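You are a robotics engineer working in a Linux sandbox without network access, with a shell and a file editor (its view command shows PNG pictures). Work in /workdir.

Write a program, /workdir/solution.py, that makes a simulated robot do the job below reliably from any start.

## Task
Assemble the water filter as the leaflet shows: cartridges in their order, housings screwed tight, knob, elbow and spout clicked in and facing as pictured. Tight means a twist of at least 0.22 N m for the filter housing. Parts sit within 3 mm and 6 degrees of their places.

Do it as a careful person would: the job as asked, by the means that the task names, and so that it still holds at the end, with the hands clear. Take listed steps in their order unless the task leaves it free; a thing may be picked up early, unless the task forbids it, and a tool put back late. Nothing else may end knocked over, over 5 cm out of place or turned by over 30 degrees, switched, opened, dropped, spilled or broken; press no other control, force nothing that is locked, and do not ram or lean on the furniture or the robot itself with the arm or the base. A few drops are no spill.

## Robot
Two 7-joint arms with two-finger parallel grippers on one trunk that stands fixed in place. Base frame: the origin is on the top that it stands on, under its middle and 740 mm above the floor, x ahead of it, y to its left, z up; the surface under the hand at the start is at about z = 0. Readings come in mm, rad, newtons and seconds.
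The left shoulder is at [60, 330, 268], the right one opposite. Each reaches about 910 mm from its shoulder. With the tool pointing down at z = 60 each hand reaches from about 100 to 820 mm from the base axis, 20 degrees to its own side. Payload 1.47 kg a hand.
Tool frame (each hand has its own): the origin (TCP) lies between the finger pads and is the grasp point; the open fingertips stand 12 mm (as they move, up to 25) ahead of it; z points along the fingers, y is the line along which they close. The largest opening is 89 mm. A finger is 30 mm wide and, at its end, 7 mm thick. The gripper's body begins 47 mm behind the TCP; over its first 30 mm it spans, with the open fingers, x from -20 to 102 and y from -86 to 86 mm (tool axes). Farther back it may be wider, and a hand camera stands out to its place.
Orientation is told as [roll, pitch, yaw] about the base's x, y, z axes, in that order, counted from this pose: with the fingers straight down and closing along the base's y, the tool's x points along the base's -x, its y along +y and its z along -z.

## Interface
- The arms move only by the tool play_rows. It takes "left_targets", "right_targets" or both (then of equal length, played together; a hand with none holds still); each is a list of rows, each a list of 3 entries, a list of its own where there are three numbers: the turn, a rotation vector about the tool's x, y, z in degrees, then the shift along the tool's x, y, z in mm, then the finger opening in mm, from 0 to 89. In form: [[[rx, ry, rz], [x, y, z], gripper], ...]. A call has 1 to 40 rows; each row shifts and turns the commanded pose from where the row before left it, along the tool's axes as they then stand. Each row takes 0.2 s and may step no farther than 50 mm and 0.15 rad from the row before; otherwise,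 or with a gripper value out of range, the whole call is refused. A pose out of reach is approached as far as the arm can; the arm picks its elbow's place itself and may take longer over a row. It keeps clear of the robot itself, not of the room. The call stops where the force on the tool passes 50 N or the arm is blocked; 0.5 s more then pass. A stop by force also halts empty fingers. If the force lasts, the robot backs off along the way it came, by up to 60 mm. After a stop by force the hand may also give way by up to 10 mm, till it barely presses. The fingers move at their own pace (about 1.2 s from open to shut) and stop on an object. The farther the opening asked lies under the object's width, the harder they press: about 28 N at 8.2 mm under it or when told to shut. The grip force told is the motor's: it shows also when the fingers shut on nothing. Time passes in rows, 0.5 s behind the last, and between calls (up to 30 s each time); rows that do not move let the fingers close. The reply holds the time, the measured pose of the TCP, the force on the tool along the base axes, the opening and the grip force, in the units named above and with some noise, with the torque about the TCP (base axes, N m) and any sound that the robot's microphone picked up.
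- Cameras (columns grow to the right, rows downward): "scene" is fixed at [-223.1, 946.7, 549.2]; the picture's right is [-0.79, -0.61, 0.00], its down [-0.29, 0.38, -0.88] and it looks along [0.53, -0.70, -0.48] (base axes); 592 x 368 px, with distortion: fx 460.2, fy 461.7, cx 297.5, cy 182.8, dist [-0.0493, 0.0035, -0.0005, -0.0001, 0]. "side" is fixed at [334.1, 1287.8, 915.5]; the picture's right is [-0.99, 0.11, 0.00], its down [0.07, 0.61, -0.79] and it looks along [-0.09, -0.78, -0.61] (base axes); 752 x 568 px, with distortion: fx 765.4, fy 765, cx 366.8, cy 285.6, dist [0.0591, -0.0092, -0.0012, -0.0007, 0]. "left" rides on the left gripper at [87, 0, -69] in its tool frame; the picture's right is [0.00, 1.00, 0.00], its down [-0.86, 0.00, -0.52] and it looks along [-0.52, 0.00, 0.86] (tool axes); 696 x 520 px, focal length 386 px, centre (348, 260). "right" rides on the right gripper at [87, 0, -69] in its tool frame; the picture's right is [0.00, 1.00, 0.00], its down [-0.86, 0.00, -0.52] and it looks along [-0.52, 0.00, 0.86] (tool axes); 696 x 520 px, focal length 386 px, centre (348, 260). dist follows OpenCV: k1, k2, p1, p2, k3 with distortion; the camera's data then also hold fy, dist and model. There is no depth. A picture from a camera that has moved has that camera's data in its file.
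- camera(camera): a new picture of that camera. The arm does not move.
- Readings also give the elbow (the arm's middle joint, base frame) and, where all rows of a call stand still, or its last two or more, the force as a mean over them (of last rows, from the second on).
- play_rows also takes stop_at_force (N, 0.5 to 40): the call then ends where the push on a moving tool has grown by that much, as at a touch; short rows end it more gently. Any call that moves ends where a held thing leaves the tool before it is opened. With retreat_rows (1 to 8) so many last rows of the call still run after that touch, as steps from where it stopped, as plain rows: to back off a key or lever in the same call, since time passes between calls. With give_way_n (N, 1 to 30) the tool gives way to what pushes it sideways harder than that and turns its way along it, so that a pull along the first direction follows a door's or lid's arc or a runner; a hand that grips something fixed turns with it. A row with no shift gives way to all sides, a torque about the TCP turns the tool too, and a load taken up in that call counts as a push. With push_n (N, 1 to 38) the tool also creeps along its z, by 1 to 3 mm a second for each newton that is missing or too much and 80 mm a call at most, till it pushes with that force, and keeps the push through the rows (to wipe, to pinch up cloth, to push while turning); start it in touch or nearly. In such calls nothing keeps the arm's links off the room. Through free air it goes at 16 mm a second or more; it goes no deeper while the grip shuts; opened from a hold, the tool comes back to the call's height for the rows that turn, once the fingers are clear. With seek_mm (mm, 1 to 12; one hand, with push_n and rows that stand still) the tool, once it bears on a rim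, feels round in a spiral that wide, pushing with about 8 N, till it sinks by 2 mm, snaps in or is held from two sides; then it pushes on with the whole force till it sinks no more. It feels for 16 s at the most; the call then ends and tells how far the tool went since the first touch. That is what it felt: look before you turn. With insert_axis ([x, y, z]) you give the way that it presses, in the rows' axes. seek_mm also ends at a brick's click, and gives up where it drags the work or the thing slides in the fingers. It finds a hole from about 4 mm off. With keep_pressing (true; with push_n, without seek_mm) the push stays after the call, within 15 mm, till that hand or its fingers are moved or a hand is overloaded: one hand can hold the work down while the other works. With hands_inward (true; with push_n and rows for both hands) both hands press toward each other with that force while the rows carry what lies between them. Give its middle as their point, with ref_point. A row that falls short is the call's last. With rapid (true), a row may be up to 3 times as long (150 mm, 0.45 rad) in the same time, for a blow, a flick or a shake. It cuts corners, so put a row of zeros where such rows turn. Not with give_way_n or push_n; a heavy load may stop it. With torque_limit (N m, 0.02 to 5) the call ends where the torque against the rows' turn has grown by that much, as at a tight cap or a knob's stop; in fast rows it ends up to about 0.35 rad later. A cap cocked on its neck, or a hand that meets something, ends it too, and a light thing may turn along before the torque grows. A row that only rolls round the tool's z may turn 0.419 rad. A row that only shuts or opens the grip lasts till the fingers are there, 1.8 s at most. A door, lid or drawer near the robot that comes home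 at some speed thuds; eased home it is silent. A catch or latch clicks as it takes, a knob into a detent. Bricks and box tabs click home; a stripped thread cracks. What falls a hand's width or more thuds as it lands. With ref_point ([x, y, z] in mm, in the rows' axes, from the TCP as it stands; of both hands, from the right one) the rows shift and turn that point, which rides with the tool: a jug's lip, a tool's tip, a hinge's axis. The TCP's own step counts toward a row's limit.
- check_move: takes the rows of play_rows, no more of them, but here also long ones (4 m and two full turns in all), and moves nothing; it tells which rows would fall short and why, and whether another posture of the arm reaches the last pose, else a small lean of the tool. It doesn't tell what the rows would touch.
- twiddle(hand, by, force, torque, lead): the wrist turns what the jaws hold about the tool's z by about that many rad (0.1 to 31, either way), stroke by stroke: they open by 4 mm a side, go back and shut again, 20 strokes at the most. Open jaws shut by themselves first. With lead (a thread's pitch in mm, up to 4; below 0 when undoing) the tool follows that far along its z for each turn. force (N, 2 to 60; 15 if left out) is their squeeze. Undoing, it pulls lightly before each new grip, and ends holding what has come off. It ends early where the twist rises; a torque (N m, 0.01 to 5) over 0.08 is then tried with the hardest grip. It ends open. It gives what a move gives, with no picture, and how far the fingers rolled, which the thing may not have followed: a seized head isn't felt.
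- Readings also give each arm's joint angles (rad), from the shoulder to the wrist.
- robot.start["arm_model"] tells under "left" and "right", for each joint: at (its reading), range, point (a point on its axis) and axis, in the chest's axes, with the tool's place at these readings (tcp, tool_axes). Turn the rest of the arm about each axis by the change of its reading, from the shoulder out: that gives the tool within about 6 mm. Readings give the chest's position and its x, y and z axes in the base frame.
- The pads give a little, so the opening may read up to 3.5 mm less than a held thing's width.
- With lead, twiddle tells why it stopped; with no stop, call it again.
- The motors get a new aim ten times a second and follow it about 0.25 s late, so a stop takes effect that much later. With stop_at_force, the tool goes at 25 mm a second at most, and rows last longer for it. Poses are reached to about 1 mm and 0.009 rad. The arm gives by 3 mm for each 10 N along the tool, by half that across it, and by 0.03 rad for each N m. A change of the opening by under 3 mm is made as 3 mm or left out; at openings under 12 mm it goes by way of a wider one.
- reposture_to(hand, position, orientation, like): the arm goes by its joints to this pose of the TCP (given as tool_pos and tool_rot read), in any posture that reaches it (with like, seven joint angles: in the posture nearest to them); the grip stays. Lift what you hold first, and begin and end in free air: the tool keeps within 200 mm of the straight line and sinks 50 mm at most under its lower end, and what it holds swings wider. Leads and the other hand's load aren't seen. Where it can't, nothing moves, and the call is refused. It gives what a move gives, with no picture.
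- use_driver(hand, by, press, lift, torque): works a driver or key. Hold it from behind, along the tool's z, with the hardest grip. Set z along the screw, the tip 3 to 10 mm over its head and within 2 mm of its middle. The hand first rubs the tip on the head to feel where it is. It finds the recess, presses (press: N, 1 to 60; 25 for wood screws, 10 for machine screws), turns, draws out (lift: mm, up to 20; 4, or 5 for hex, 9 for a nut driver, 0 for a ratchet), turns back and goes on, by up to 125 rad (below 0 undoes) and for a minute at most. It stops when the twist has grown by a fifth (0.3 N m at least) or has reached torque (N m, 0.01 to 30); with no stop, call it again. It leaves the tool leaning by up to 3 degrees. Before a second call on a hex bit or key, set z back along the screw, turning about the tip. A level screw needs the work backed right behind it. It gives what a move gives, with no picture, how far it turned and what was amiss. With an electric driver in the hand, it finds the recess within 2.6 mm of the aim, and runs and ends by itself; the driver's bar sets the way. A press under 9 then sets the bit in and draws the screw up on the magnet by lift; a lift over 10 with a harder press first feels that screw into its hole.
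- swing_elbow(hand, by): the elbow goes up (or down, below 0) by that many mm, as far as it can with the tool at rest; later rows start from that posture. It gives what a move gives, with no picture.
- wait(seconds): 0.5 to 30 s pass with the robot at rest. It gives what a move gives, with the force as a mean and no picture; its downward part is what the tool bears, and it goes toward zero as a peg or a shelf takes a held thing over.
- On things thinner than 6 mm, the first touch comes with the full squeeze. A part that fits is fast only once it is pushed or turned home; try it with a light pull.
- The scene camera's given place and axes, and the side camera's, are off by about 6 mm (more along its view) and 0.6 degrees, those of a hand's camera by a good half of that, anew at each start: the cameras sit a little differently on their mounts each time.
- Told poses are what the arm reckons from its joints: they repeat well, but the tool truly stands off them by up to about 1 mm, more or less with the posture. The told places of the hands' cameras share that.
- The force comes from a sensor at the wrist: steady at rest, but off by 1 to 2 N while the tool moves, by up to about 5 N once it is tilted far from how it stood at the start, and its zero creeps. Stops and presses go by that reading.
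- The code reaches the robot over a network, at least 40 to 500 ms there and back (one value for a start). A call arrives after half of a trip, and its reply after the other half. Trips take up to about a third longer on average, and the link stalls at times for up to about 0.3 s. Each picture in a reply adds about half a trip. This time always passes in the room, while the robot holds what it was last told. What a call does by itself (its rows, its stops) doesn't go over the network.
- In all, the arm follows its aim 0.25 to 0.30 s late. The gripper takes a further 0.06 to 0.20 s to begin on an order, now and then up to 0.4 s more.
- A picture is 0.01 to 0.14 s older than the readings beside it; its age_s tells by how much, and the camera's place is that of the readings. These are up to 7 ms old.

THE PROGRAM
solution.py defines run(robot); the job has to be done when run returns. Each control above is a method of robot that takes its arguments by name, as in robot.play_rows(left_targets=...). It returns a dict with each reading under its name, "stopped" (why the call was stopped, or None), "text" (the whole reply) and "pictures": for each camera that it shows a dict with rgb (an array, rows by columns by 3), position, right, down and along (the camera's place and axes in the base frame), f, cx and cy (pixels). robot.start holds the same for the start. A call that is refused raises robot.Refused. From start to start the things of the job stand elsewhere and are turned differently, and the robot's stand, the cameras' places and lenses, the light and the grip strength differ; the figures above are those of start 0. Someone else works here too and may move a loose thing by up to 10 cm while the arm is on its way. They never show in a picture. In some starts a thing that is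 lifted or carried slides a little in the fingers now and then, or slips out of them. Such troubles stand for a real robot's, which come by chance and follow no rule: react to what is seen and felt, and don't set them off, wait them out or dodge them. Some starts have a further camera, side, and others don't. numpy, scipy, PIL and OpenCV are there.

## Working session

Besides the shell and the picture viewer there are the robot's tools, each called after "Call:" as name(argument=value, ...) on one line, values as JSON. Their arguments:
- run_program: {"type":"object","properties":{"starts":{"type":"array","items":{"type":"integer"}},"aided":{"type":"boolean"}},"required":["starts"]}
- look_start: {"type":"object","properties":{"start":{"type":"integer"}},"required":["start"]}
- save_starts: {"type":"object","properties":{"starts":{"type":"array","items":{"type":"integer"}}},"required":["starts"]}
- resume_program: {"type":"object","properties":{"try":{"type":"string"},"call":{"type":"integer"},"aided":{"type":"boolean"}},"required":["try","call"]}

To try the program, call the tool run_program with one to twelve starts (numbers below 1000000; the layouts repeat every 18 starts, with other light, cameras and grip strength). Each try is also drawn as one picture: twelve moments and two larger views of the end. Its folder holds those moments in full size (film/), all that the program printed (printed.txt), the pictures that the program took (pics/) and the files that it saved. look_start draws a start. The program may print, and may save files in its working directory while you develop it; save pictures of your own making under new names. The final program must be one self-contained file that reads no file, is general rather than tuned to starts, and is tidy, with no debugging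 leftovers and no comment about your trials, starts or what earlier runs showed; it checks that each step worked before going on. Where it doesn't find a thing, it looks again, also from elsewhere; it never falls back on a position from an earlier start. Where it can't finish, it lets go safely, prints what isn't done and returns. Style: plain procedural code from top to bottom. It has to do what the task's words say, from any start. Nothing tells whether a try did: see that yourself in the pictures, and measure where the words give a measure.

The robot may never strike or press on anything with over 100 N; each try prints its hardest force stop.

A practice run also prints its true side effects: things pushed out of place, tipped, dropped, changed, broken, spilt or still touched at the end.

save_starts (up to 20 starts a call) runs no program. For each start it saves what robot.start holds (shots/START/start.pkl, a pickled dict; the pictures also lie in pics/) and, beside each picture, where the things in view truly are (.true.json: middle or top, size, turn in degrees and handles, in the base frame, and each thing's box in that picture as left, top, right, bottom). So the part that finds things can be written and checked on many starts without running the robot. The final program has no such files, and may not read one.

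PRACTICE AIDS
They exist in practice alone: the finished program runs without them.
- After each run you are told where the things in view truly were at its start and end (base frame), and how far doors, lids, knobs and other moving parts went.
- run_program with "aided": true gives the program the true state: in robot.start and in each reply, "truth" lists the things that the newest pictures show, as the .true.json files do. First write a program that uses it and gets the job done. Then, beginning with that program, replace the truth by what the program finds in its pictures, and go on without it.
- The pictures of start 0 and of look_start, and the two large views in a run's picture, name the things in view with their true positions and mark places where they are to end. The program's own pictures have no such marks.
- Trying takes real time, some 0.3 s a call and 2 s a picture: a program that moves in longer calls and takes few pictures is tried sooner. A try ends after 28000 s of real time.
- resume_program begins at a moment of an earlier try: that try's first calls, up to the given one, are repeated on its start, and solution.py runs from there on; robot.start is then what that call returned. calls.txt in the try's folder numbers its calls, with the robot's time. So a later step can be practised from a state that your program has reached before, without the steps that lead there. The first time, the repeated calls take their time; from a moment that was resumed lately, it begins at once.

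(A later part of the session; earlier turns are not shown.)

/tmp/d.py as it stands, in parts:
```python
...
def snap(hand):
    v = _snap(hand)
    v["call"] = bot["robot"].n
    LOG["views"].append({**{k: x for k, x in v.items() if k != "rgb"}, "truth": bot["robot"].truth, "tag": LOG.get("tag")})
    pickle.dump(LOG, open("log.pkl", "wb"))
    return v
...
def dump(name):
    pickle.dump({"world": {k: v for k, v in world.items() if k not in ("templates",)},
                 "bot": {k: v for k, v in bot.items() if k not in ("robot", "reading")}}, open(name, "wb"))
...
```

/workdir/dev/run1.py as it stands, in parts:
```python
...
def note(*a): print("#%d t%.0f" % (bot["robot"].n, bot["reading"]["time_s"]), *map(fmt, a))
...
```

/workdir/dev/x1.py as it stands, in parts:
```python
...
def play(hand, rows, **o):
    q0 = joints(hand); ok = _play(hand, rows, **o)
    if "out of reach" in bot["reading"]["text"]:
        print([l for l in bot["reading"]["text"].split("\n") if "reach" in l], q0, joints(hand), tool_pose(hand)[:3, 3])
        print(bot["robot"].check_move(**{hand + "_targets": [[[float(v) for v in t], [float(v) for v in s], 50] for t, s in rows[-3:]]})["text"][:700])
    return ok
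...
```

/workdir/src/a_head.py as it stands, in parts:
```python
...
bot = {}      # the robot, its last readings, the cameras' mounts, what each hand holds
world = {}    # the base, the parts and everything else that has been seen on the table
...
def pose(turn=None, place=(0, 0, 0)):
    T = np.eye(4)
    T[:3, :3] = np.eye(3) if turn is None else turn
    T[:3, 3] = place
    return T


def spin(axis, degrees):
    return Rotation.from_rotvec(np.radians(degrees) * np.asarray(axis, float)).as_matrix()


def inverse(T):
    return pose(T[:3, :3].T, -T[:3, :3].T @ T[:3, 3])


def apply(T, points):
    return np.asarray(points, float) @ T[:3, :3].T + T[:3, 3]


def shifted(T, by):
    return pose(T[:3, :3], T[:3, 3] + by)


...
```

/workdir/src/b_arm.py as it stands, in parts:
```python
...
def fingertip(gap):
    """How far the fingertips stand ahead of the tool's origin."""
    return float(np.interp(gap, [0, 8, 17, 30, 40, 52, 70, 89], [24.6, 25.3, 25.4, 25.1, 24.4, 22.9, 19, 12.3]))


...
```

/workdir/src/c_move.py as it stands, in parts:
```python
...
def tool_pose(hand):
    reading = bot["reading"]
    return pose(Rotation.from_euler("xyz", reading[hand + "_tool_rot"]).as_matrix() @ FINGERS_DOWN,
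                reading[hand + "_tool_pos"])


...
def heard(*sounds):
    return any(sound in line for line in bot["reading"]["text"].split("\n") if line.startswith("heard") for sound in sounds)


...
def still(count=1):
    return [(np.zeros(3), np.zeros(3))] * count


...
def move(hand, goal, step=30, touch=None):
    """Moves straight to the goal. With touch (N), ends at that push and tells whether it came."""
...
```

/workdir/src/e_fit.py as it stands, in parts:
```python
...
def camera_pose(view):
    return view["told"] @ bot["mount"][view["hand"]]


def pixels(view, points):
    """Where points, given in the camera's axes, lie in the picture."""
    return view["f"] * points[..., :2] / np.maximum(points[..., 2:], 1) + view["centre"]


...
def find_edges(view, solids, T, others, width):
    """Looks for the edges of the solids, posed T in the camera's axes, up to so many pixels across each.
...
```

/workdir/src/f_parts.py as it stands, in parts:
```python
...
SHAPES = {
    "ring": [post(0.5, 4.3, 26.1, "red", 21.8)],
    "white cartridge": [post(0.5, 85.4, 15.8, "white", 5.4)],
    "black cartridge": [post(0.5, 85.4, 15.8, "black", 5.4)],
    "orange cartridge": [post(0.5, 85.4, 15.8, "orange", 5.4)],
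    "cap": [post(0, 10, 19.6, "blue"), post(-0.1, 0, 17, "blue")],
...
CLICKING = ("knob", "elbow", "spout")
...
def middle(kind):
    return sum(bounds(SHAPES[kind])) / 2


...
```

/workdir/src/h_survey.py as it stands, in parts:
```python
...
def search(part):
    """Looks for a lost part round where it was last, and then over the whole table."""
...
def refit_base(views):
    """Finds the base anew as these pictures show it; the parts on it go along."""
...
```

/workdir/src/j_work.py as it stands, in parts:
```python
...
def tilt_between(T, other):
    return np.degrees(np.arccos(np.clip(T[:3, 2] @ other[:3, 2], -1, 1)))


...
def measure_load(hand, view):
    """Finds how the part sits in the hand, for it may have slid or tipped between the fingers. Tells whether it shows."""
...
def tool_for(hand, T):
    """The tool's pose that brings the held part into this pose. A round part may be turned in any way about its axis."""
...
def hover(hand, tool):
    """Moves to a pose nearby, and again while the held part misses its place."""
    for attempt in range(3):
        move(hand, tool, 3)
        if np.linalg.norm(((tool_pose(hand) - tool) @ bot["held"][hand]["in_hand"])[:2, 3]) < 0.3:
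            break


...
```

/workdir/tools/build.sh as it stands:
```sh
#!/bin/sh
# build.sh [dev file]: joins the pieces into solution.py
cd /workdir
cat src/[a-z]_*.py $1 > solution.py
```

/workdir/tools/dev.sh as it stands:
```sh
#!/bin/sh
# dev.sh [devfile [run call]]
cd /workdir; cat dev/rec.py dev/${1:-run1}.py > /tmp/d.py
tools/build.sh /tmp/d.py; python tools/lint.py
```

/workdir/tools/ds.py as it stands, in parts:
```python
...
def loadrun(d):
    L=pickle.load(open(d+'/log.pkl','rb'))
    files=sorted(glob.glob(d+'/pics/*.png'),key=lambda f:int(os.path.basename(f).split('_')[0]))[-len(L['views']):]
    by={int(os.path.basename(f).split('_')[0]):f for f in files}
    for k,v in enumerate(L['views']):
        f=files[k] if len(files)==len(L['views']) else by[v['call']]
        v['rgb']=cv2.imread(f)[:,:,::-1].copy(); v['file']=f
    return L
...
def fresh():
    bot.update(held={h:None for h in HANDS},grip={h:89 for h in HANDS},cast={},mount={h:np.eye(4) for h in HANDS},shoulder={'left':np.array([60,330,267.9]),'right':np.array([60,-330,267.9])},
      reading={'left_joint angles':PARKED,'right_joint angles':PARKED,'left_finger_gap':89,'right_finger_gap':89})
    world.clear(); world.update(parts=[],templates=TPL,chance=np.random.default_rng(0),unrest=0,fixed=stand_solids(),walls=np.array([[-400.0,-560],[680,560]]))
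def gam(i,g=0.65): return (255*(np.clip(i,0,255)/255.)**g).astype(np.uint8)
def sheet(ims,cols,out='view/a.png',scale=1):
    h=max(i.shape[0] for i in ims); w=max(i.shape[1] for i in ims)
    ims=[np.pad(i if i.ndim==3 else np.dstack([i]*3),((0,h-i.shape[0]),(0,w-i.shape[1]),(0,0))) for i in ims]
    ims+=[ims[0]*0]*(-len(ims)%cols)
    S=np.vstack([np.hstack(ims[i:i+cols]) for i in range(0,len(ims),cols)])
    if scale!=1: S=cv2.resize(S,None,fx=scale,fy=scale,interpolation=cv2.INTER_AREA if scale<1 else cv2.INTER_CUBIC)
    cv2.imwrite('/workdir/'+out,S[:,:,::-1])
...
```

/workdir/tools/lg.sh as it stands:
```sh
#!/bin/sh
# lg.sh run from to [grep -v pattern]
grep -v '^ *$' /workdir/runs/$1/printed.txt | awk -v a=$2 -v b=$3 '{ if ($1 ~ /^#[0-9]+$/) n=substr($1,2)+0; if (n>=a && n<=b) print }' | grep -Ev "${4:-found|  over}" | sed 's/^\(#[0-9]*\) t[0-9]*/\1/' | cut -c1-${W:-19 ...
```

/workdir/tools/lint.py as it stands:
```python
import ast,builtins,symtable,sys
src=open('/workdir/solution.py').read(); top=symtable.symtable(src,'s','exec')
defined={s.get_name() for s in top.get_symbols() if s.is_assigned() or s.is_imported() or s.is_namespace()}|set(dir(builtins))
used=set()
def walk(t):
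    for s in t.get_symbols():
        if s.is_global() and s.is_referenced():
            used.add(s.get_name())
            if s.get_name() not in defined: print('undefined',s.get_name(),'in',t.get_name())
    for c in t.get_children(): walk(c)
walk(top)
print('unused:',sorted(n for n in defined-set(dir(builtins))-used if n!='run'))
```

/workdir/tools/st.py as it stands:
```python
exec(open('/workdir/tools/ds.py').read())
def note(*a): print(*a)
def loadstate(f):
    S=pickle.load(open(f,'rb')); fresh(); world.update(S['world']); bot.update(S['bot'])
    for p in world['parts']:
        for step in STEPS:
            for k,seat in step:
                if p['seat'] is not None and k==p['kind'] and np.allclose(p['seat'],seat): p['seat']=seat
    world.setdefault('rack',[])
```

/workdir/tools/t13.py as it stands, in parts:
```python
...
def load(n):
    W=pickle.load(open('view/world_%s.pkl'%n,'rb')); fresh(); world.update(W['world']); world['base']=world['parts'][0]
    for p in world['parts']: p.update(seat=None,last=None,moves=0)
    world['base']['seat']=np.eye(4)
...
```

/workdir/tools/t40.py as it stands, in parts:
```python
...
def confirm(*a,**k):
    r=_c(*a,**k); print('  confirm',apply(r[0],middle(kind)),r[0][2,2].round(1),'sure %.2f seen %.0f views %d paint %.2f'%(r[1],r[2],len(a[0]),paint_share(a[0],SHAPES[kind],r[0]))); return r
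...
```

View /workdir/view/a.png

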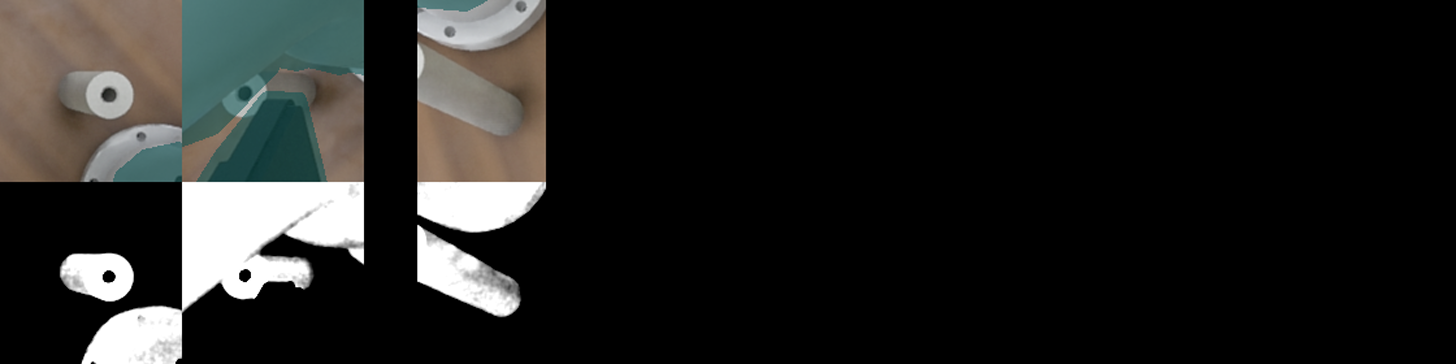

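```bash
cd /workdir && echo 78; tools/lg.sh 033_start78 565 730 "found|  over|felt ([4-9]|1[0-9]|2[0-9]) " | cut -c1-130; echo 76; tools/lg.sh 033_start76 600 1030 "found|  over|felt ([3-9]|1[0-9]|2[0-9]) |aim" | cut -c1-130
```

```text
78
#652   felt 30 [-0.2 2.0 0.0] 8.76 [-0.6 2.4 8.8]
#656   felt 31 [0.5 -2.8 0.0] 8.96 [1.0 -2.9 9.0]
the knob does not go in
#661 in hand knob 0.93 0.93 [-1.0 -0.7 -0.2] [-0.0 -0.1 -0.1]
#664 put down knob [-0.2 0.8 -0.3]
#668 == MOVE knob right seat 3.34 lean 0>0 [469.2 -188.1 10.1] -> [278.3 -16.0 39.5]
#671 look_again knob 0.73 [0.4 0.2 -0.0] 0.19
#675 grip knob 26.10 [-0.3 0.2 0.3]
#680 in hand knob 0.84 0.84 [0.4 0.2 0.2] [0.1 -0.0 -0.0]
#680 aim knob [-0.0 0.6 -0.3] [0.3 0.4 0.3]
#683 in hand knob 0.77 0.77 [-0.1 -0.1 0.0] [0.0 0.1 -0.0]
#683 aim knob [0.0 0.3 -0.2] [0.1 0.2 0.3]
#689   felt 0 [0.0 0.0 0.0] -0.41 [0.8 -0.3 -0.4]
#690   press 17 [0.3 0.6 -2.4] [-2.2, -6.5, 15.9] False
#691   press 23 [0.9 0.4 -8.8] [-1.2, -6.9, 16.8] False
#692   press 30 [0.9 0.7 -11.5] [-0.2, -0.9, 1.6] False
the knob does not click in
#699 in hand knob 0.11 0.22 [-0.3 0.1 4.7] [0.3 27.7 -0.3]
#702 put down knob [0.3 0.1 -4.3]
#706 == MOVE knob right seat 5.23 lean 0>0 [469.6 -188.0 5.9] -> [278.3 -15.7 39.2]
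#709 look_again knob 0.63 [-0.5 -0.2 0.1] 0.08
#713 grip knob 25.70 [0.4 0.6 0.6]
#718 in hand knob 0.29 0.77 [1.0 0.2 -3.7] [-0.0 0.7 -0.0]
#718 aim knob [0.2 0.4 -0.1] [0.5 0.2 -3.2]
#721 in hand knob 0.84 0.84 [0.1 -0.1 0.1] [-0.1 0.1 -0.0]
#721 aim knob [0.1 0.0 -0.1] [0.5 -0.0 -3.1]
#727   felt 0 [0.0 0.0 0.0] 6.72 [0.5 -0.3 6.7]
#729   felt 1 [-0.5 -0.2 0.0] 7.42 [0.1 -0.1 7.4]
76
#604   felt 0 [0.0 0.0 0.0] 5.75 [-0.2 -0.3 5.8]
#608   felt 1 [0.6 0.1 0.0] 7.85 [0.5 0.1 7.9]
#612   felt 2 [-1.1 -0.7 0.0] 10.65 [-0.8 -0.5 10.7]
#708   felt 30 [-2.3 1.0 0.0] 12.85 [-2.8 1.1 12.9]
#712   felt 31 [-1.0 -2.0 0.0] 12.75 [-1.1 -2.1 12.8]
the elbow does not go in
#717 in hand elbow 0.71 0.71 [-0.8 -0.0 0.0] [0.0 0.1 -0.1]
#720 put down elbow [0.2 -0.1 -0.2]
#724 == MOVE elbow left socket 17.48 lean 0>90 [420.9 -245.0 8.5] -> [249.9 81.5 49.9]
#727 look_again elbow 0.81 [-0.6 0.5 -0.0] 0.89
#731 grip elbow 34.40 [-0.3 -0.1 0.4]
#736 in hand elbow 0.58 0.68 [0.6 -0.0 -0.3] [2.6 1.0 0.1]
#739 in hand elbow 0.85 0.85 [0.0 -0.3 0.2] [-0.1 0.1 0.3]
#745   felt 0 [0.0 0.0 0.0] 0.19 [0.3 0.1 0.2]
#749 == MOVE elbow right seat 7.92 lean 0>0 [245.9 89.1 56.5] -> [249.8 81.2 49.9]
#755 look_again elbow 0.72 [-0.3 0.3 -0.1] 0.13
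#759 grip elbow 16.80 [-0.3 0.3 1.0]
#763 in hand elbow 0.57 0.71 [-2.0 0.1 0.7] [-0.2 -2.8 1.0]
#766 in hand elbow 0.73 0.73 [0.4 -0.3 0.1] [-0.1 0.0 -0.0]
#772   felt 0 [0.0 0.0 0.0] 10.60 [0.6 -0.1 10.6]
#774   felt 1 [0.7 0.9 0.0] 10.70 [0.7 0.3 10.7]
#778   felt 2 [0.6 -1.0 0.0] 10.10 [0.1 -0.7 10.1]
#816   press 17 [0.1 0.7 -1.2] [-2.3, -5.3, 16.5] True
#822 seated? elbow 1 0.75 [0.3 -0.1 -0.9] 0.27 -1.14
#822 == MOVE spout right socket 4.50 lean 30>30 [287.7 -452.0 87.5] -> [296.6 -212.2 35.4]
#825 look_again spout 0.47 [-0.1 -0.8 -0.0] 0.71
the spout has moved
#825 == MOVE spout right socket 5.88 lean 29>30 [288.2 -449.4 87.8] -> [296.6 -212.2 35.4]
#827 look_again spout 0.77 [-0.7 -1.2 -0.0] 0.26
#831 grip spout 9.90 [0.2 0.7 -0.6]
#835 in hand spout 0.60 0.60 [-0.3 0.3 0.0] [-0.3 -0.0 0.3]
#838 in hand spout 0.43 0.70 [1.9 -0.1 0.2] [0.7 1.1 -0.4]
#844   felt 0 [0.0 0.0 0.0] 8.78 [0.5 0.3 8.8]
#846   felt 1 [1.4 0.5 0.0] 8.78 [1.0 -0.2 8.8]
#850   felt 2 [-0.5 0.1 0.0] 10.28 [-1.4 0.4 10.3]
#959   felt 30 [1.4 -2.0 0.0] 21.08 [0.6 -1.2 21.1]
#962   felt 31 [-0.5 2.6 0.0] 20.68 [-0.7 2.3 20.7]
the spout does not go in
#966 in hand spout 0.48 0.71 [3.8 -0.1 5.9] [0.1 1.7 -0.3]
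#972   felt 0 [0.0 0.0 0.0] 16.31 [-0.2 -0.3 16.3]
#974   felt 1 [0.1 0.6 0.0] 15.51 [0.1 1.5 15.5]
#978   felt 2 [0.4 2.4 0.0] 2.61 [-0.1 2.2 2.6]
#978 put down spout [-0.1 2.2 2.6]
#982 == MOVE spout right socket 10.62 lean 29>30 [288.2 -447.2 90.4] -> [297.1 -212.0 35.3]
#985 look_again spout 0.68 [-1.5 -1.2 -0.0] 0.34
#989 grip spout 9.90 [-0.2 0.0 0.3]
#993 in hand spout 0.36 0.54 [-3.0 -0.0 4.8] [0.3 -0.1 -0.2]
#996 in hand spout 0.48 0.56 [-0.6 -0.0 0.4] [0.4 0.4 -0.8]
#1002   felt 0 [0.0 0.0 0.0] 7.71 [-0.4 0.6 7.7]
#1006   felt 1 [-0.8 1.5 0.0] 7.51 [-1.3 1.3 7.5]
#1008   felt 2 [0.1 -0.2 0.0] -3.59 [0.1 -0.4 -3.6]
#1012 == MOVE spout right seat 2.12 lean 15>15 [322.7 -198.7 112.7] -> [296.3 -211.7 35.2]
#1015 look_again spout 0.53 [-0.2 0.3 0.0] 0.09
#1019 grip spout 9.90 [0.4 -0.2 -0.1]
#1023 in hand spout 0.61 0.61 [0.0 -0.1 0.0] [0.0 -0.0 0.1]
#1026 in hand spout 0.78 0.78 [0.1 -0.1 0.0] [-0.1 0.0 0.2]
```

```bash
cd /workdir && tools/lg.sh 033_start78 515 575 "found" | cut -c1-130 | head -40;  tools/lg.sh 033_start78 720 790 "found|over" | cut -c1-130; tools/lg.sh 033_start76 585 625 "found" | cut -c1-130; grep -h "felt" runs/033*/printed.txt | awk '$4==0' | wc -l; python - <<'E'
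import re,glob,collections
S=collections.defaultdict(list)
for d in sorted(glob.glob('/workdir/runs/033*')):
    kind=None;n=None
    for l in open(d+'/printed.txt'):
        m=re.search(r'== MOVE (.*?) (left|right) (\w+) \S+ lean (\S+)',l)
        if m or 'END' in l:
            if kind and n is not None: S[kind].append('%d%s'%(n,hand) if n else '0')
            if m: kind=m.group(1).split()[-1]+' '+m.group(3); hand=m.group(2)[0]; n=None
        m=re.search(r'felt (\d+)',l)
        if m: n=max(n or 0,int(m.group(1)))
for k,v in S.items(): print(k,' '.join(v))
E
```

```text
#515 in hand housing 0.59 0.59 [0.1 0.3 0.1] [-0.1 -0.1 -0.0]
#515 aim housing [-0.4 -0.1 -0.2] [0.6 -0.4 0.6]
#518   over [-0.2 -0.6 -0.7]
#520   felt 0 [0.0 0.0 0.0] 1.56 [1.3 0.5 1.6]
#523   twiddle [337.6 -59.8 130.7]  fingers rolled: 17.628 strokes: 7
#524   twiddle [337.4 -59.6 129.1] fingers rolled: 3.176 strokes: 4 stopped: the twist at the wrist rose to the torque asked for
#530 seated? housing 1 0.61 [-0.1 0.3 -0.3] 0.47 -0.00
#530 == MOVE knob right seat 2.47 lean 0>0 [469.5 -189.0 10.4] -> [278.8 -15.3 39.6]
#533 look_again knob 0.80 [0.2 -0.0 0.0] 0.28
#537 grip knob 25.70 [-0.4 -0.1 -0.3]
#542 in hand knob 0.79 0.79 [0.3 0.3 0.1] [0.1 0.2 0.0]
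#542 aim knob [-0.3 -0.0 -0.2] [0.4 -0.4 -0.3]
#545 in hand knob 0.78 0.78 [0.4 -0.5 0.1] [-0.0 0.1 -0.0]
#545 aim knob [-0.4 -0.7 -0.2] [0.6 -0.5 -0.2]
#548   over [-0.2 -0.0 -0.4]
#549   felt 0 [0.0 0.0 0.0] 4.56 [0.1 -0.4 4.6]
#550   over [-0.1 0.0 0.8]
#551   felt 1 [-0.8 -0.4 0.0] 8.16 [-0.7 -0.2 8.2]
#554   over [0.6 1.0 0.0]
#555   felt 2 [1.1 -0.5 0.0] 7.86 [0.9 -0.2 7.9]
#558   over [-0.7 -0.6 0.0]
#559   felt 3 [-0.4 -1.2 0.0] 7.76 [-0.1 -0.8 7.8]
#562   over [0.0 0.5 0.8]
#563   felt 4 [-0.3 0.4 0.0] 7.76 [0.0 0.6 7.8]
#565   over [-0.3 0.1 -0.5]
#566   felt 5 [0.6 -1.2 0.0] 7.56 [0.8 -0.7 7.6]
#569   over [0.7 -0.5 -1.1]
#570   felt 6 [0.7 0.3 0.0] 7.66 [1.1 0.9 7.7]
#572   over [0.1 -0.2 -0.6]
#573   felt 7 [-1.3 -1.1 0.0] 8.06 [-0.9 -0.8 8.1]
#721 in hand knob 0.84 0.84 [0.1 -0.1 0.1] [-0.1 0.1 -0.0]
#721 aim knob [0.1 0.0 -0.1] [0.5 -0.0 -3.1]
#727   felt 0 [0.0 0.0 0.0] 6.72 [0.5 -0.3 6.7]
#729   felt 1 [-0.5 -0.2 0.0] 7.42 [0.1 -0.1 7.4]
#732   felt 2 [1.4 -0.3 0.0] 6.92 [1.7 -0.4 6.9]
#736   felt 3 [-0.0 -1.1 0.0] 7.62 [-0.0 -0.6 7.6]
#740   felt 4 [0.1 0.5 0.0] 7.92 [0.5 1.1 7.9]
#743   felt 5 [0.9 -1.1 0.0] 6.82 [1.5 -0.6 6.8]
#747   felt 6 [1.0 0.5 0.0] 7.22 [0.7 0.7 7.2]
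#751   felt 7 [-1.0 -1.0 0.0] 8.12 [-0.4 -0.5 8.1]
#753   felt 8 [-0.9 0.6 0.0] 8.22 [-0.4 0.8 8.2]
#756   felt 9 [1.9 -1.2 0.0] 7.02 [1.8 -0.7 7.0]
#760   felt 10 [1.9 0.4 0.0] 7.42 [2.5 0.0 7.4]
#762   felt 11 [-1.4 -0.2 0.0] 8.22 [-1.0 0.2 8.2]
#765   felt 12 [2.4 -0.4 0.0] 7.92 [2.6 0.2 7.9]
#769   felt 13 [0.4 -1.9 0.0] 4.82 [1.1 -0.7 4.8]
#772   felt 14 [0.1 -0.6 0.0] -0.88 [0.8 0.0 -0.9]
#773   press 17 [0.4 -0.2 -1.7] [-1.4, -5.6, 13.8] True
#779 seated? knob 1 0.43 [0.5 -0.1 -0.4] 0.14 0.01
#779 == MOVE cup right seat 5.16 lean 1>0 [99.6 -70.5 10.3] -> [283.7 -131.0 31.7]
#782 look_again cup 0.82 [0.7 0.7 0.1] 0.43
#786 grip cup 44.60 [0.4 -0.3 -0.1]
#790 in hand cup 0.82 0.82 [1.3 0.4 0.3] [0.2 0.6 -0.0]
#790 aim cup [-0.4 -0.1 0.0] [0.3 -0.4 0.3]
#586 look_again elbow 0.84 [-0.1 0.1 -0.0] 0.89
#590 grip elbow 34.40 [0.7 0.2 -0.1]
#595 in hand elbow 0.56 0.71 [0.9 -0.1 0.1] [1.8 1.2 0.3]
#595 aim elbow [1.3 0.6 -0.0] [1.5 0.2 -1.2]
#598 in hand elbow 0.84 0.84 [-0.4 0.2 0.1] [-0.0 -0.1 0.1]
#598 aim elbow [0.8 0.1 -0.1] [1.0 -0.4 -0.8]
#603   over [0.2 -0.5 -0.4]
#604   felt 0 [0.0 0.0 0.0] 5.75 [-0.2 -0.3 5.8]
#607   over [-0.4 0.1 0.0]
#608   felt 1 [0.6 0.1 0.0] 7.85 [0.5 0.1 7.9]
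#611   over [-0.0 -0.1 0.3]
#612   felt 2 [-1.1 -0.7 0.0] 10.65 [-0.8 -0.5 10.7]
#615   over [0.1 0.6 0.3]
#616   felt 3 [-0.1 0.6 0.0] 4.15 [0.1 0.3 4.2]
#619   over [-0.5 -0.2 0.0]
#620   felt 4 [0.9 0.7 0.0] 7.05 [0.7 0.7 7.1]
#623   over [-0.0 -0.4 0.6]
#624   felt 5 [-0.8 -0.1 0.0] 10.15 [-0.5 0.1 10.2]
158
ring seat 0 0 0 0 0 0 0 0 0 0 0 0 0 0 0 0 0 0 0 0 0 0 0 0 0 0 0 0 0 0 0 0 0 0
cartridge seat 1l 0 0 0 1l 0 0 0 0 0 0 0 0 0 0 0 0 0 0 0 0 0 0 0 2l 0 0 0 0
cap seat 0 0 0 0 0 0 6l 2l 0 0 2r 4r 0 0 0 2l 0 0 4l 0 0 2l 0 0 0 0 0
housing seat 0 0 23l 0 0 0 0 0 0 0 0 0 0 0 0 0 0 0 0 0 0 0 0 0 0 0
knob seat 6l 2l 0 31r 0 14r 5l 0 0
cup seat 0 0 0 0 0 0 0
elbow socket 8l 0 31l 0 0 0 31l 0 0
elbow seat 7l 4r 13r 12r 4r 1l 4r
spout seat 1l 0 0 0 1l 0 0
spout socket 31r 2r
```

```bash
cd /workdir && grep -l seek dev/* tools/* 2>/dev/null; grep -il "seek\|spiral" runs/*/printed.txt | head; ls dev; ls runs/033_start78 | head -8; ls runs/032* | head; grep -h -i "felt round\|spiral\|since the first touch" runs/*/printed.txt | cut -c1-260 | head -20
```

```text
dev/e10.py
runs/011_start0/printed.txt
data1.py
e1.py
e10.py
e2.py
e3.py
e4.py
e5.py
e6.py
e7.py
e8.py
e9.py
kin0.py
lib0.py
lib1.py
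probe1.py
rec.py
run1.py
swing.py
x1.py
x2.py
x3.py
calls.txt
film
film.png
log.pkl
pics
printed.txt
solution.py
state_105.pkl
calls.txt
film
film.png
log.pkl
pics
printed.txt
solution.py
       ['the left tool went since the first touch: [-0.9, 0.7, -12.3]', 'heard: snap', 'stopped in row 2 (left hand): it sank and bears again, or is held from two sides']
```

```bash
cd /workdir && grep "== MOVE" runs/033_start76/printed.txt | sed -n '16,22p' | cut -c1-120; cat dev/x3.py | head -20; cat > dev/x4.py <<'E'
exec(open('/workdir/dev/run1.py').read())
_feel_in = feel_in
def said(): return " | ".join(l[:90] for l in bot["reading"]["text"].split("\n") if l.startswith(("the left tool", "the right tool", "heard", "stopped")))
def feel_in(hand, tool, height, slack):
    part = bot["held"][hand]
    if part["kind"] not in CLICKING: return _feel_in(hand, tool, height, slack)
    rng = np.random.default_rng(1)
    b0 = world["base"]["pose"].copy()
    for k, r in enumerate((0, 0.8, 0.8, 1.5, 1.5, 1.5, 2.5, 2.5, 0)):
        off = spin(Z, rng.uniform(0, 360)) @ X * r
        hover(hand, shifted(tool, off + height * Z))
        move(hand, shifted(tool, off - 4 * Z), 1.2, touch=3)
        a = (tool_pose(hand) - tool)[:3, 3]; t0 = bot["reading"]["time_s"]
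        play(hand, still(4), push_n=8, seek_mm=4, insert_axis=(-tool_pose(hand)[2, :3]).tolist())
        note("seek", r, a, "->", (tool_pose(hand) - tool)[:3, 3], np.array(bot["reading"][hand + "_ft_force"]), "%.0fs" % (bot["reading"]["time_s"] - t0), said().split("touch")[-1][20:])
        if k == 8 or heard("snap"): break
        if move(hand, pose(tool_pose(hand)[:3, :3], [*tool_pose(hand)[:2, 3], tool[2, 3] + height]), 1.5, touch=8): note("stuck"); break
        if k % 2:
            T = tool @ part["in_hand"]
            view = snap(hand); measure_load(hand, view); refit_base([view]); note("   base", (world["base"]["pose"] - b0)[:3, 3])
            tool = tool_for(hand, world["base"]["pose"] @ inverse(b0) @ T); b0 = world["base"]["pose"].copy()
    return tool_pose(hand)[2, 3] - tool[2, 3] < slack or _feel_in(hand, tool, height, slack)
E
tools/dev.sh x4
```

```text
#452 t960 == MOVE housing left table 10.94 lean 14>15 [423.3 -93.5 25.4] -> [410.2 -12.0 25.6]
#474 t1038 == MOVE housing right table 7.47 lean 45>45 [410.0 -63.0 26.3] -> [410.2 -142.0 0.0]
#497 t1087 == MOVE housing right seat 2.35 lean 0>0 [409.8 -141.8 49.7] -> [286.6 -137.1 46.2]
#528 t1216 == MOVE knob right seat 2.50 lean 0>0 [420.3 -400.6 10.7] -> [228.5 -92.5 39.7]
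#556 t1266 == MOVE cup right seat 3.94 lean 2>0 [137.0 -77.1 10.1] -> [232.2 -208.0 32.4]
#580 t1307 == MOVE elbow left socket 16.03 lean 1>90 [420.7 -244.9 8.6] -> [249.2 81.4 50.0]
#724 t1520 == MOVE elbow left socket 17.48 lean 0>90 [420.9 -245.0 8.5] -> [249.9 81.5 49.9]
exec(open('/workdir/dev/run1.py').read())
import re
def survey(): pass
def assemble():
    out = []; S = bot["shoulder"]["left"]
    for hand, az, leans in (("right", -55, (0, 20, 40, 60, 80)), ("left", 0, (30, 45, 60, 80))):
      for lean, roll in product(leans, (0, 90, 180)):
        d = spin(Z, az) @ X
        T = pose(tool_turn(az, lean) @ spin(Z, roll), np.r_[S[:2], 330] + d * 260)
        f = reach(hand, [[T]], hand_balls(89))
        if not f or not bring(hand, f[1], T): print("no", hand, lean, roll); continue
        for gap, zs in ((44, (15, 30, 50, 70, 90, 110, 140, 180)), (80, (50, 90))):
          set_grip(hand, gap)
          for z in zs:
            T = tool_pose(hand); R = T[:3, :3]
            rows = [[[0, 0, 0], (R.T @ ((z - T[2, 3]) * Z - 90 * d)).tolist(), gap]] + [[[0, 0, 0], (R.T @ (-2.5 * d)).tolist(), gap]] * 39
            text = bot["robot"].check_move(**{hand + "_targets": rows})["text"]
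            out.append(dict(hand=hand, lean=lean, roll=roll, q=joints(hand), T=T, d=d, z=z, gap=gap, text=text))
        pickle.dump(out, open("probe.pkl", "wb"))
    print(len(out))
undefined note in survey
undefined note in look_again
undefined note in twist
undefined note in take
undefined note in measure_load
undefined note in put_down
undefined note in feel_in
undefined note in put_on_base
undefined note in cartridge_top
undefined note in click_in
undefined note in sighted_at
undefined note in press_ring
undefined note in draw_ring
undefined note in feel_in
unused: ['Spy', 'sys', 'time']
```

Call:
resume_program(try="033_start76", call=528, aided=true)

```text
start 76: the program ran to its end; ended at 1772 s after 269 calls; force stops 0; side effects: none; picture: runs/034_start76/film.png
truly, at the start (base frame, mm): filter base middle [271.0, -71.0, 29.0], turned -93.0 degrees; sealing ring middle [210.0, 187.0, 13.0], turned 93.0 degrees; sediment cartridge middle [497.0, 265.0, 43.0], turned -51.0 degrees; cartridge cap middle [385.0, 281.0, 6.0], turned 173.0 degrees; sealing ring middle [292.0, 192.0, 13.0], turned 93.0 degrees; carbon cartridge middle [146.0, 44.0, 43.0], turned 162.0 degrees; cartridge cap middle [463.0, 168.0, 6.0], turned -142.0 degrees; sealing ring middle [375.0, 197.0, 13.0], turned 93.0 degrees; mineral cartridge middle [127.0, 134.0, 43.0], turned -131.0 degrees; cartridge cap middle [261.0, -334.0, 6.0], turned -40.0 degrees; drip cup middle [137.0, -77.0, 10.0], turned -127.0 degrees; filter housing middle [40.0, -209.0, 26.0], turned 34.0 degrees; filter housing middle [423.0, -94.0, 26.0], turned -25.0 degrees; filter housing middle [349.0, -350.0, 26.0], turned 91.0 degrees; filter spout middle [288.0, -453.0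, 88.0], turned -94.0 degrees; inlet elbow middle [421.0, -244.0, 8.0], turned -36.0 degrees
truly, at the end (base frame, mm): filter base middle [270.0, -71.0, 29.0], turned -93.0 degrees; sealing ring middle [285.0, -136.0, 34.0], turned -32.0 degrees; sediment cartridge middle [295.0, 27.0, 75.0], turned -84.0 degrees; cartridge cap middle [295.0, 26.0, 117.0], turned 125.0 degrees; sealing ring middle [290.0, -56.0, 34.0], turned 61.0 degrees; carbon cartridge middle [291.0, -55.0, 75.0], turned 126.0 degrees; cartridge cap middle [291.0, -54.0, 117.0], turned -112.0 degrees; sealing ring middle [296.0, 27.0, 34.0], turned 102.0 degrees; mineral cartridge middle [287.0, -136.0, 75.0], turned -119.0 degrees; cartridge cap middle [287.0, -136.0, 117.0], turned -85.0 degrees; drip cup middle [235.0, -208.0, 42.0], turned -123.0 degrees; filter housing middle [291.0, -54.0, 86.0], turned 58.0 degrees; filter housing middle [286.0, -136.0, 88.0], turned 41.0 degrees; filter housing middle [295.0, 28.0, 86.0], turned 96.0 degrees; filter spout middle [280.0, -187.0, 112.0], turned -143.0 degrees; inlet elbow middle [249.0, 91.0, 54.0], turned -92.0 degrees
```

```bash
cd /workdir; W=170 tools/lg.sh 034_start76 0 2000 "found|  over|aim|look_again|grip" | sed 's/stopped in row . (.... *hand)//; s/stopped in row . (right hand)//'
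```

```text
resuming /workdir/runs/033_start76/state_528.pkl 1
#529 == MOVE knob right seat 3.32 lean 0>0 [420.3 -400.6 10.7] -> [228.5 -92.5 39.7]
#541 in hand knob 0.85 0.85 [-0.7 0.0 -0.1] [0.0 0.3 0.0]
#544 in hand knob 0.90 0.90 [0.5 -0.2 0.2] [0.0 0.3 0.0]
#551 seek 0 [-0.2 0.4 7.6] -> [-0.6 -0.6 -0.6] [0.4 0.0 1.7] 3s  | : it sank and bears again, or is held from two sides; the com
#557 seek 0.80 [0.7 0.5 7.9] -> [0.0 -0.1 0.0] [-0.5 -0.3 2.5] 3s  | : it sank and bears again, or is held from two sides; the com
#559 in hand knob 0.58 0.97 [-0.5 0.1 -0.4] [0.3 3.5 -0.0]
#559    base [0.4 -0.1 0.2]
#564 seek 0.80 [0.6 0.7 8.3] -> [-0.2 -0.5 -0.3] [0.3 -0.5 1.9] 3s  | : it sank and bears again, or is held from two sides; the com
#570 seek 1.50 [1.2 -0.6 8.3] -> [0.3 -0.2 -0.1] [0.0 -0.8 2.0] 4s  | : it sank and bears again, or is held from two sides; the com
#572 in hand knob 0.61 0.92 [-0.2 0.1 -0.3] [0.6 4.0 -0.1]
#572    base [-0.1 -0.0 -0.0]
#575 seek 1.50 [-0.3 1.4 9.2] -> [-0.4 0.2 -0.3] [0.3 -0.3 1.5] 4s  | : it sank and bears again, or is held from two sides; the com
#579 seek 1.50 [-1.1 0.9 7.7] -> [-0.5 0.5 -0.4] [-0.3 -0.8 1.5] 5s | : it sank and bears again, or is held from two sides; the com
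#581 in hand knob 0.91 0.91 [0.2 -0.1 0.0] [0.0 0.1 0.0]
#581    base [-0.3 0.0 0.1]
#584 seek 2.50 [1.4 -1.2 8.6] -> [0.3 -0.3 -0.7] [-0.3 -0.5 2.3] 4s | : it sank and bears again, or is held from two sides; the com
#590 seek 2.50 [-2.4 1.8 9.1] -> [-0.4 0.3 -0.8] [0.1 -0.5 1.6] 5s | : it sank and bears again, or is held from two sides; the com
#592 in hand knob 0.85 0.92 [0.3 -0.2 -0.6] [-0.3 1.1 0.1]
#592    base [-0.7 -0.2 0.1]
#597 seek 0 [0.2 0.3 -0.1] -> [0.5 0.0 -0.2] [-0.9 0.4 1.0] 6s  : it sank and bears again, or is held from two sides; the com
#598   press 17 [-0.2 0.5 -1.4] [-3.2, -6.4, 15.0] True
#604 seated? knob 1 0.81 [0.4 -0.0 -0.0] 0.19 0.00
#604 == MOVE cup right seat 3.92 lean 2>0 [137.0 -77.1 10.1] -> [234.0 -207.7 32.3]
#615 in hand cup 0.80 0.80 [0.5 0.0 -0.3] [-0.1 -0.9 -0.0]
#618 in hand cup 0.24 0.80 [0.2 -0.3 4.9] [0.1 0.4 -0.0]
#624   felt 0 [0.0 0.0 0.0] 1.34 [-0.2 -0.3 1.3]
#630 seated? cup 1 0.95 [0.9 -0.1 0.6] 0.93 0.00
#630 == MOVE elbow left socket 16.04 lean 1>90 [420.7 -244.9 8.6] -> [248.8 81.6 50.0]
#645 in hand elbow 0.56 0.72 [1.0 -0.1 -0.1] [2.4 1.1 0.1]
#648 in hand elbow 0.83 0.83 [-0.1 -0.1 0.2] [-0.0 0.1 0.3]
#653 seek 0 [0.2 -0.3 -0.2] -> [-1.7 1.2 -0.5] [15.6 -9.8 8.7] 17s 
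#654 stuck
#658 == MOVE elbow left seat 6.93 lean 0>0 [245.5 89.6 56.5] -> [249.5 81.8 49.9]
#670 in hand elbow 0.57 0.69 [-1.7 0.3 1.8] [0.2 -1.0 0.2]
#673 in hand elbow 0.68 0.68 [0.0 -0.1 0.0] [-0.0 0.0 -0.3]
#680 seek 0 [-0.0 -0.6 9.2] -> [-0.6 -2.2 -2.0] [0.9 1.9 1.6] 7s | : it sank and bears again, or is held from two sides; the comm
#686 seek 0.80 [1.1 -0.4 9.6] -> [-0.3 -1.1 -2.1] [0.7 1.0 0.5] 3s | : it sank and bears again, or is held from two sides; the comm
#688 in hand elbow 0.63 0.72 [-0.4 -0.2 0.8] [-0.3 -1.9 0.8]
#688    base [-0.4 -0.5 -0.0]
#693 seek 0.80 [0.7 0.9 9.9] -> [-0.1 -1.8 -2.7] [0.5 1.2 0.2] 5s ] | : it sank and bears again, or is held from two sides; the comm
#699 seek 1.50 [1.7 -0.9 9.6] -> [-0.2 -1.6 -2.8] [0.5 1.3 0.7] 4s  | : it sank and bears again, or is held from two sides; the comm
#701 in hand elbow 0.72 0.72 [0.2 0.0 0.0] [-0.0 -0.0 0.3]
#701    base [-0.7 0.1 -0.0]
#706 seek 1.50 [-0.0 0.3 9.3] -> [0.3 -1.2 -2.8] [0.1 1.2 1.2] 4s ] | : it sank and bears again, or is held from two sides; the comm
#712 seek 1.50 [-0.5 -0.0 8.6] -> [-0.4 -1.5 -2.8] [1.3 1.0 0.4] 3s ] | : it sank and bears again, or is held from two sides; the comm
#714 in hand elbow 0.54 0.71 [-0.0 -0.1 -0.4] [-0.1 -2.1 0.2]
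#714    base [-0.1 -0.2 -0.0]
#719 seek 2.50 [1.1 -2.1 8.1] -> [-0.3 -2.4 -2.1] [1.3 2.2 1.1] 7s | : it sank and bears again, or is held from two sides; the comm
#725 seek 2.50 [-1.7 0.7 10.4] -> [-0.2 -1.7 -2.4] [0.6 1.6 0.9] 5s  | : it sank and bears again, or is held from two sides; the comm
#727 in hand elbow 0.70 0.70 [0.5 0.2 0.0] [0.1 -0.1 -0.2]
#727    base [0.2 0.5 -0.0]
#731 seek 0 [0.4 -1.3 8.3] -> [-0.2 -2.0 -2.2] [1.4 1.7 1.8] 8s | : it sank and bears again, or is held from two sides; the comm
#732   press 17 [0.4 0.0 -1.3] [-3.6, 6.9, 15.5] True
#738 seated? elbow 1 0.80 [0.0 0.8 -1.7] 1.11 0.87
#738 == MOVE spout right socket 4.98 lean 30>30 [287.7 -452.0 87.5] -> [298.7 -212.5 35.1]
#750 in hand spout 0.73 0.73 [-0.4 0.2 0.0] [-0.0 -0.2 -0.2]
#753 in hand spout 0.62 0.62 [-0.3 0.0 0.0] [-0.1 0.1 -0.1]
#760 seek 0 [-0.2 -0.0 10.6] -> [0.4 0.4 -0.5] [-0.1 0.4 8.9] 18s 
#766 seek 0.80 [-0.1 -0.1 9.2] -> [-2.4 0.2 -2.2] [5.5 -1.0 -4.7] 12s  | heard: snap | : it sank and bears again, or is held from two sides; 
#770 == MOVE spout right seat 0.27 lean 0>0 [299.6 -181.3 112.5] -> [298.0 -210.8 35.1]
the fingers met something on their way to the spout
#776 == MOVE spout right seat 1.21 lean 0>0 [299.9 -182.0 112.5] -> [298.0 -210.8 35.1]
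the fingers met something on their way to the spout
#781 == MOVE spout right seat 2.87 lean 15>15 [300.0 -182.2 112.5] -> [298.0 -210.8 35.1]
the fingers met something on their way to the spout
#786 == MOVE spout right seat 3.52 lean 0>0 [298.6 -181.5 112.5] -> [298.0 -210.8 35.1]
the fingers met something on their way to the spout
#791 == MOVE spout right seat 2.65 lean 0>0 [300.2 -182.2 112.5] -> [298.0 -210.8 35.1]
the fingers met something on their way to the spout
Not in place: spout
#797 END
```

```bash
cd /workdir && cat > tools/t41.py <<'E'
# collects in-hand views with true poses
exec(open('/workdir/tools/st.py').read())
import re
NAME={'ring':'sealing ring','cap':'cartridge cap','housing':'filter housing','knob':'tap knob','cup':'drip cup','elbow':'inlet elbow','spout':'filter spout'}
out=[]
for d in sorted(glob.glob('/workdir/runs/033*')):
    L=loadrun(d); V={v['call']:v for v in L['views']}
    st=sorted(glob.glob(d+'/state_*.pkl'))[0]; S=pickle.load(open(st,'rb'))
    for m in re.finditer(r'^#(\d+) t\d+ in hand (.*?) ([\d.]+) ([\d.]+) \[(.*?)\] \[(.*?)\]',open(d+'/printed.txt').read(),re.M):
        n,kind=int(m.group(1)),m.group(2); v=V[n]
        T=[t for t in v['truth'] if (NAME.get(kind) or 'cartridge') in t['name'] and (kind=='cap' or 'cap' not in t['name']) and 'centre' in t and np.linalg.norm(t['centre']-v['tool'][:3,3])<80]
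        if not T: continue
        t=T[0]
        if t['tilt']<=3: R=spin(Z,t['yaw']+{'elbow':180,'spout':270}.get(kind,0))
        elif kind=='housing' and abs(t['tilt']-90)<3:
            a=spin(Z,t['yaw'])@Y; best=None
            R=None
        else: continue
        if R is None: continue
        out.append(dict(run=d[-2:],n=n,kind=kind,view={k:x for k,x in v.items() if k!='truth'},T=pose(R,np.array(t['centre'])-R@middle(kind)),mount=S['bot']['mount'],cast=S['bot']['cast']))
pickle.dump(out,open('/tmp/inhand.pkl','wb'))
import collections; print(collections.Counter(o['kind'] for o in out))
E
python tools/t41.py
cat > tools/t42.py <<'E'
exec(open('/workdir/tools/st.py').read())
D=pickle.load(open('/tmp/inhand.pkl','rb')); fresh(); R=[]
for k,o in enumerate(D):
    if k%2!=int(sys.argv[1]) or o['kind']=='ring' or ('cartridge' in o['kind'] and k%3): continue
    bot['mount'],bot['cast']=o['mount'],o['cast']; view=o['view']; kind=o['kind']
    pinch=view['tool']@pose(None,(fingertip(view['gap'])-8)*Z)
    T0,s0,n0=confirm([view],kind,o['T'],[1.5,1,1.5,1,1.5,1],about=pinch,widths=(4,2,1,0.6,0.4))
    rows=[]
    for tip,drop in product((0,12,-12,24,-24,36,-36),(-10,0,10)):
        start=shifted(pinch@pose(spin(Y,tip))@inverse(pinch)@T0,-drop*Z)
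        T,s,n=confirm([view],kind,start,[3,0.5,3,1.5,6,2],about=pinch,widths=(4,2,1,0.6,0.4))
        rows.append((tip,drop,s,n,np.linalg.norm(apply(T-T0,middle(kind))),tilt_between(T,T0)))
    R.append(dict(run=o['run'],n=o['n'],kind=kind,s0=s0,n0=n0,off=np.linalg.norm(apply(T0-o['T'],middle(kind))),tilt=tilt_between(T0,o['T']),rows=np.array(rows)))
    o['view']=None
pickle.dump(R,open('/tmp/ih%s.pkl'%sys.argv[1],'wb'))
E
time (python tools/t42.py 0 & python tools/t42.py 1; wait)
cat > tools/t43.py <<'E'
import pickle,numpy as np,collections
np.set_printoptions(precision=2,suppress=True,linewidth=200)
R=pickle.load(open('/tmp/ih0.pkl','rb'))+pickle.load(open('/tmp/ih1.pkl','rb'))
G=collections.defaultdict(list)
for r in R: G[r['kind'].split()[-1]].append(r)
for k,g in G.items():
    print(k,len(g),'sure',np.percentile([r['s0'] for r in g],[0,10,50,100]),'seen',np.percentile([r['n0'] for r in g],[0,50,100]),'off',np.percentile([r['off'] for r in g],[50,100]),'tilt',np.percentile([r['tilt'] for r in g],[50,100]))
    for name,f in (('frac',lambda s,n:s),('cnt25',lambda s,n:(s-.25)*n),('cnt',lambda s,n:s*n)):
        q=[]
        for r in g:
            w=r['rows']; w=w[(w[:,4]>2.5)|(w[:,5]>5)]
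            q.append(f(w[:,2],w[:,3]).max()/f(r['s0'],r['n0']) if len(w) else 0)
        print('    ',name,np.sort(q)[-6:])
E
python tools/t43.py
```

```text
Counter({'housing': 76, 'ring': 67, 'cap': 54, 'elbow': 32, 'black cartridge': 21, 'orange cartridge': 21, 'spout': 19, 'white cartridge': 18, 'cup': 14})
cartridge 20 sure [0.64 0.71 0.82 0.97] seen [ 79. 130. 138.] off [0.88 1.74] tilt [0.37 0.77]
     frac [0.81 0.82 0.82 0.83 0.95 1.01]
     cnt25 [0.7  0.74 0.77 0.8  0.91 1.  ]
     cnt [0.83 0.83 0.88 0.91 0.93 1.  ]
cap 54 sure [0.6  0.83 0.95 1.  ] seen [48. 63. 70.] off [0.9  1.76] tilt [0.21 1.05]
     frac [0.71 0.72 0.73 0.75 0.76 0.99]
     cnt25 [0.76 0.77 0.79 0.8  0.87 1.24]
     cnt [0.91 0.94 0.94 0.97 1.   1.33]
housing 76 sure [0.45 0.52 0.6  0.85] seen [ 77. 189. 227.] off [0.97 1.88] tilt [0.84 1.76]
     frac [0.97 1.   1.02 1.04 1.05 1.07]
     cnt25 [0.9  1.01 1.04 1.06 1.06 1.11]
     cnt [1.06 1.06 1.08 1.22 1.51 1.65]
cup 14 sure [0.75 0.78 0.82 0.89] seen [156.  159.5 166. ] off [1.09 1.76] tilt [0.87 1.13]
     frac [0.61 0.64 0.64 0.68 0.68 0.94]
     cnt25 [0.47 0.48 0.5  0.55 0.67 0.93]
     cnt [0.7  0.71 0.76 0.79 0.85 0.96]
elbow 32 sure [0.5  0.58 0.67 0.84] seen [111. 163. 185.] off [0.91 1.67] tilt [0.43 1.25]
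     frac [0.9  0.92 0.95 0.97 1.25 1.25]
     cnt25 [0.89 0.94 0.97 1.01 1.45 1.49]
     cnt [0.99 1.03 1.04 1.07 1.24 1.26]
spout 19 sure [0.47 0.58 0.69 0.88] seen [ 40. 148. 170.] off [0.74 1.29] tilt [0.49 1.86]
     frac [1.16 1.24 1.31 1.33 1.38 1.38]
     cnt25 [1.14 1.21 1.21 1.79 2.19 3.17]
     cnt [1.11 1.13 1.13 2.06 2.07 2.8 ]
real	0m35.445s
user	1m5.270s
sys	0m1.991s
```

```bash
cd /workdir && sed -n 40,60p tools/ds.py; cat > tools/t44.py <<'E'
exec(open('/workdir/tools/st.py').read())
D=[o for o in pickle.load(open('/tmp/inhand.pkl','rb')) if o['kind']==sys.argv[1]]; fresh(); ims=[]
if len(sys.argv)>3: SHAPES[sys.argv[1]]=eval(sys.argv[3])
for k in eval(sys.argv[2]):
    o=D[k]; bot['mount'],bot['cast']=o['mount'],o['cast']; view=o['view']; kind=o['kind']
    pinch=view['tool']@pose(None,(fingertip(view['gap'])-8)*Z)
    T0,s0,n0=confirm([view],kind,o['T'],[1.5,1,1.5,1,1.5,1],about=pinch,widths=(4,2,1,0.6,0.4))
    C=inverse(camera_pose(view))@T0
    P,pl,ac,st=find_edges(view,SHAPES[kind],C,(),1.5); uv=pixels(view,apply(C,P))
    im=cv2.resize(gam(view['rgb'],0.8),None,fx=2,fy=2,interpolation=cv2.INTER_CUBIC)
    for u,p,a,s in zip(uv,pl,ac,st):
        ok=abs((u-p)@a)<0.9 and s>0.025
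        cv2.circle(im,tuple(((u+.5)*2).astype(int)),2,(0,255,0) if ok else (255,0,0),-1)
    lo=np.maximum((uv.min(0)*2-30).astype(int),0); hi=(uv.max(0)*2+30).astype(int)
    ims.append(im[lo[1]:hi[1],lo[0]:hi[0]]); print(o['run'],o['n'],s0,n0)
sheet(ims,3)
E
python tools/t44.py housing "[5,20,40]"
```

```text
        im=gam(v['rgb']); im=np.where(clear_of_robot(v)[...,None],im,im//2+np.array([0,40,40],np.uint8)).astype(np.uint8)
        im=cv2.resize(im,None,fx=scale,fy=scale,interpolation=cv2.INTER_CUBIC)
    for q,p,s in zip(uv,pl,st):
        good=np.linalg.norm(q-p)<0.9 and s>0.025
        cv2.circle(im,tuple((((q+.5)*scale-.5)*16).astype(int).tolist()),12,col or((0,255,0) if good else (255,0,0)),-1,cv2.LINE_AA,4)
    if box:
        c=(uv.mean(0) if len(uv) else pixels(v,C[:3,3]))*scale; im=cv2.getRectSubPix(im,(box,box),(float(c[0]),float(c[1])))
    return im
KIND={'sealing ring':'ring','sediment cartridge':'white cartridge','carbon cartridge':'black cartridge','mineral cartridge':'orange cartridge','cartridge cap':'cap','filter housing':'housing','drip cup':'cup','inlet elbow':'elbow','filter spout':'spout','filter base':'base'}
def tposes(t):
    k=KIND[t['name']]; c=np.array(t['centre'],float); y=t['yaw']; z0=t['foot_top_z'][0]
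    if k=='base': return [pose(spin(Z,y+90),[*c[:2],0])]
    if k=='spout': R=spin(Z,y-90); return [pose(R,[*(c-30*R[:,0])[:2],10])]
    if k=='elbow':
        out=[]
        for s in (1,-1):
          for f in (0,180):
            x=spin(Z,y+f)@X; z=s*np.cross(Z,x); R=np.c_[x,np.cross(z,x),z]; out.append(pose(R,c+[0,0,.3]-R@[8.75,0,6.25]))
        return out
    if t['tilt']>60:
        R=spin(Z,y)@spin(Y,90); return [pose(R,[*(c-R[:,2]*t['size'][2]/2)[:2],{'housing':25.5}.get(k,15.6)])]
72 445 0.6010362694300518 193.0
75 404 0.6354166666666666 192.0
78 437 0.6 195.0
```

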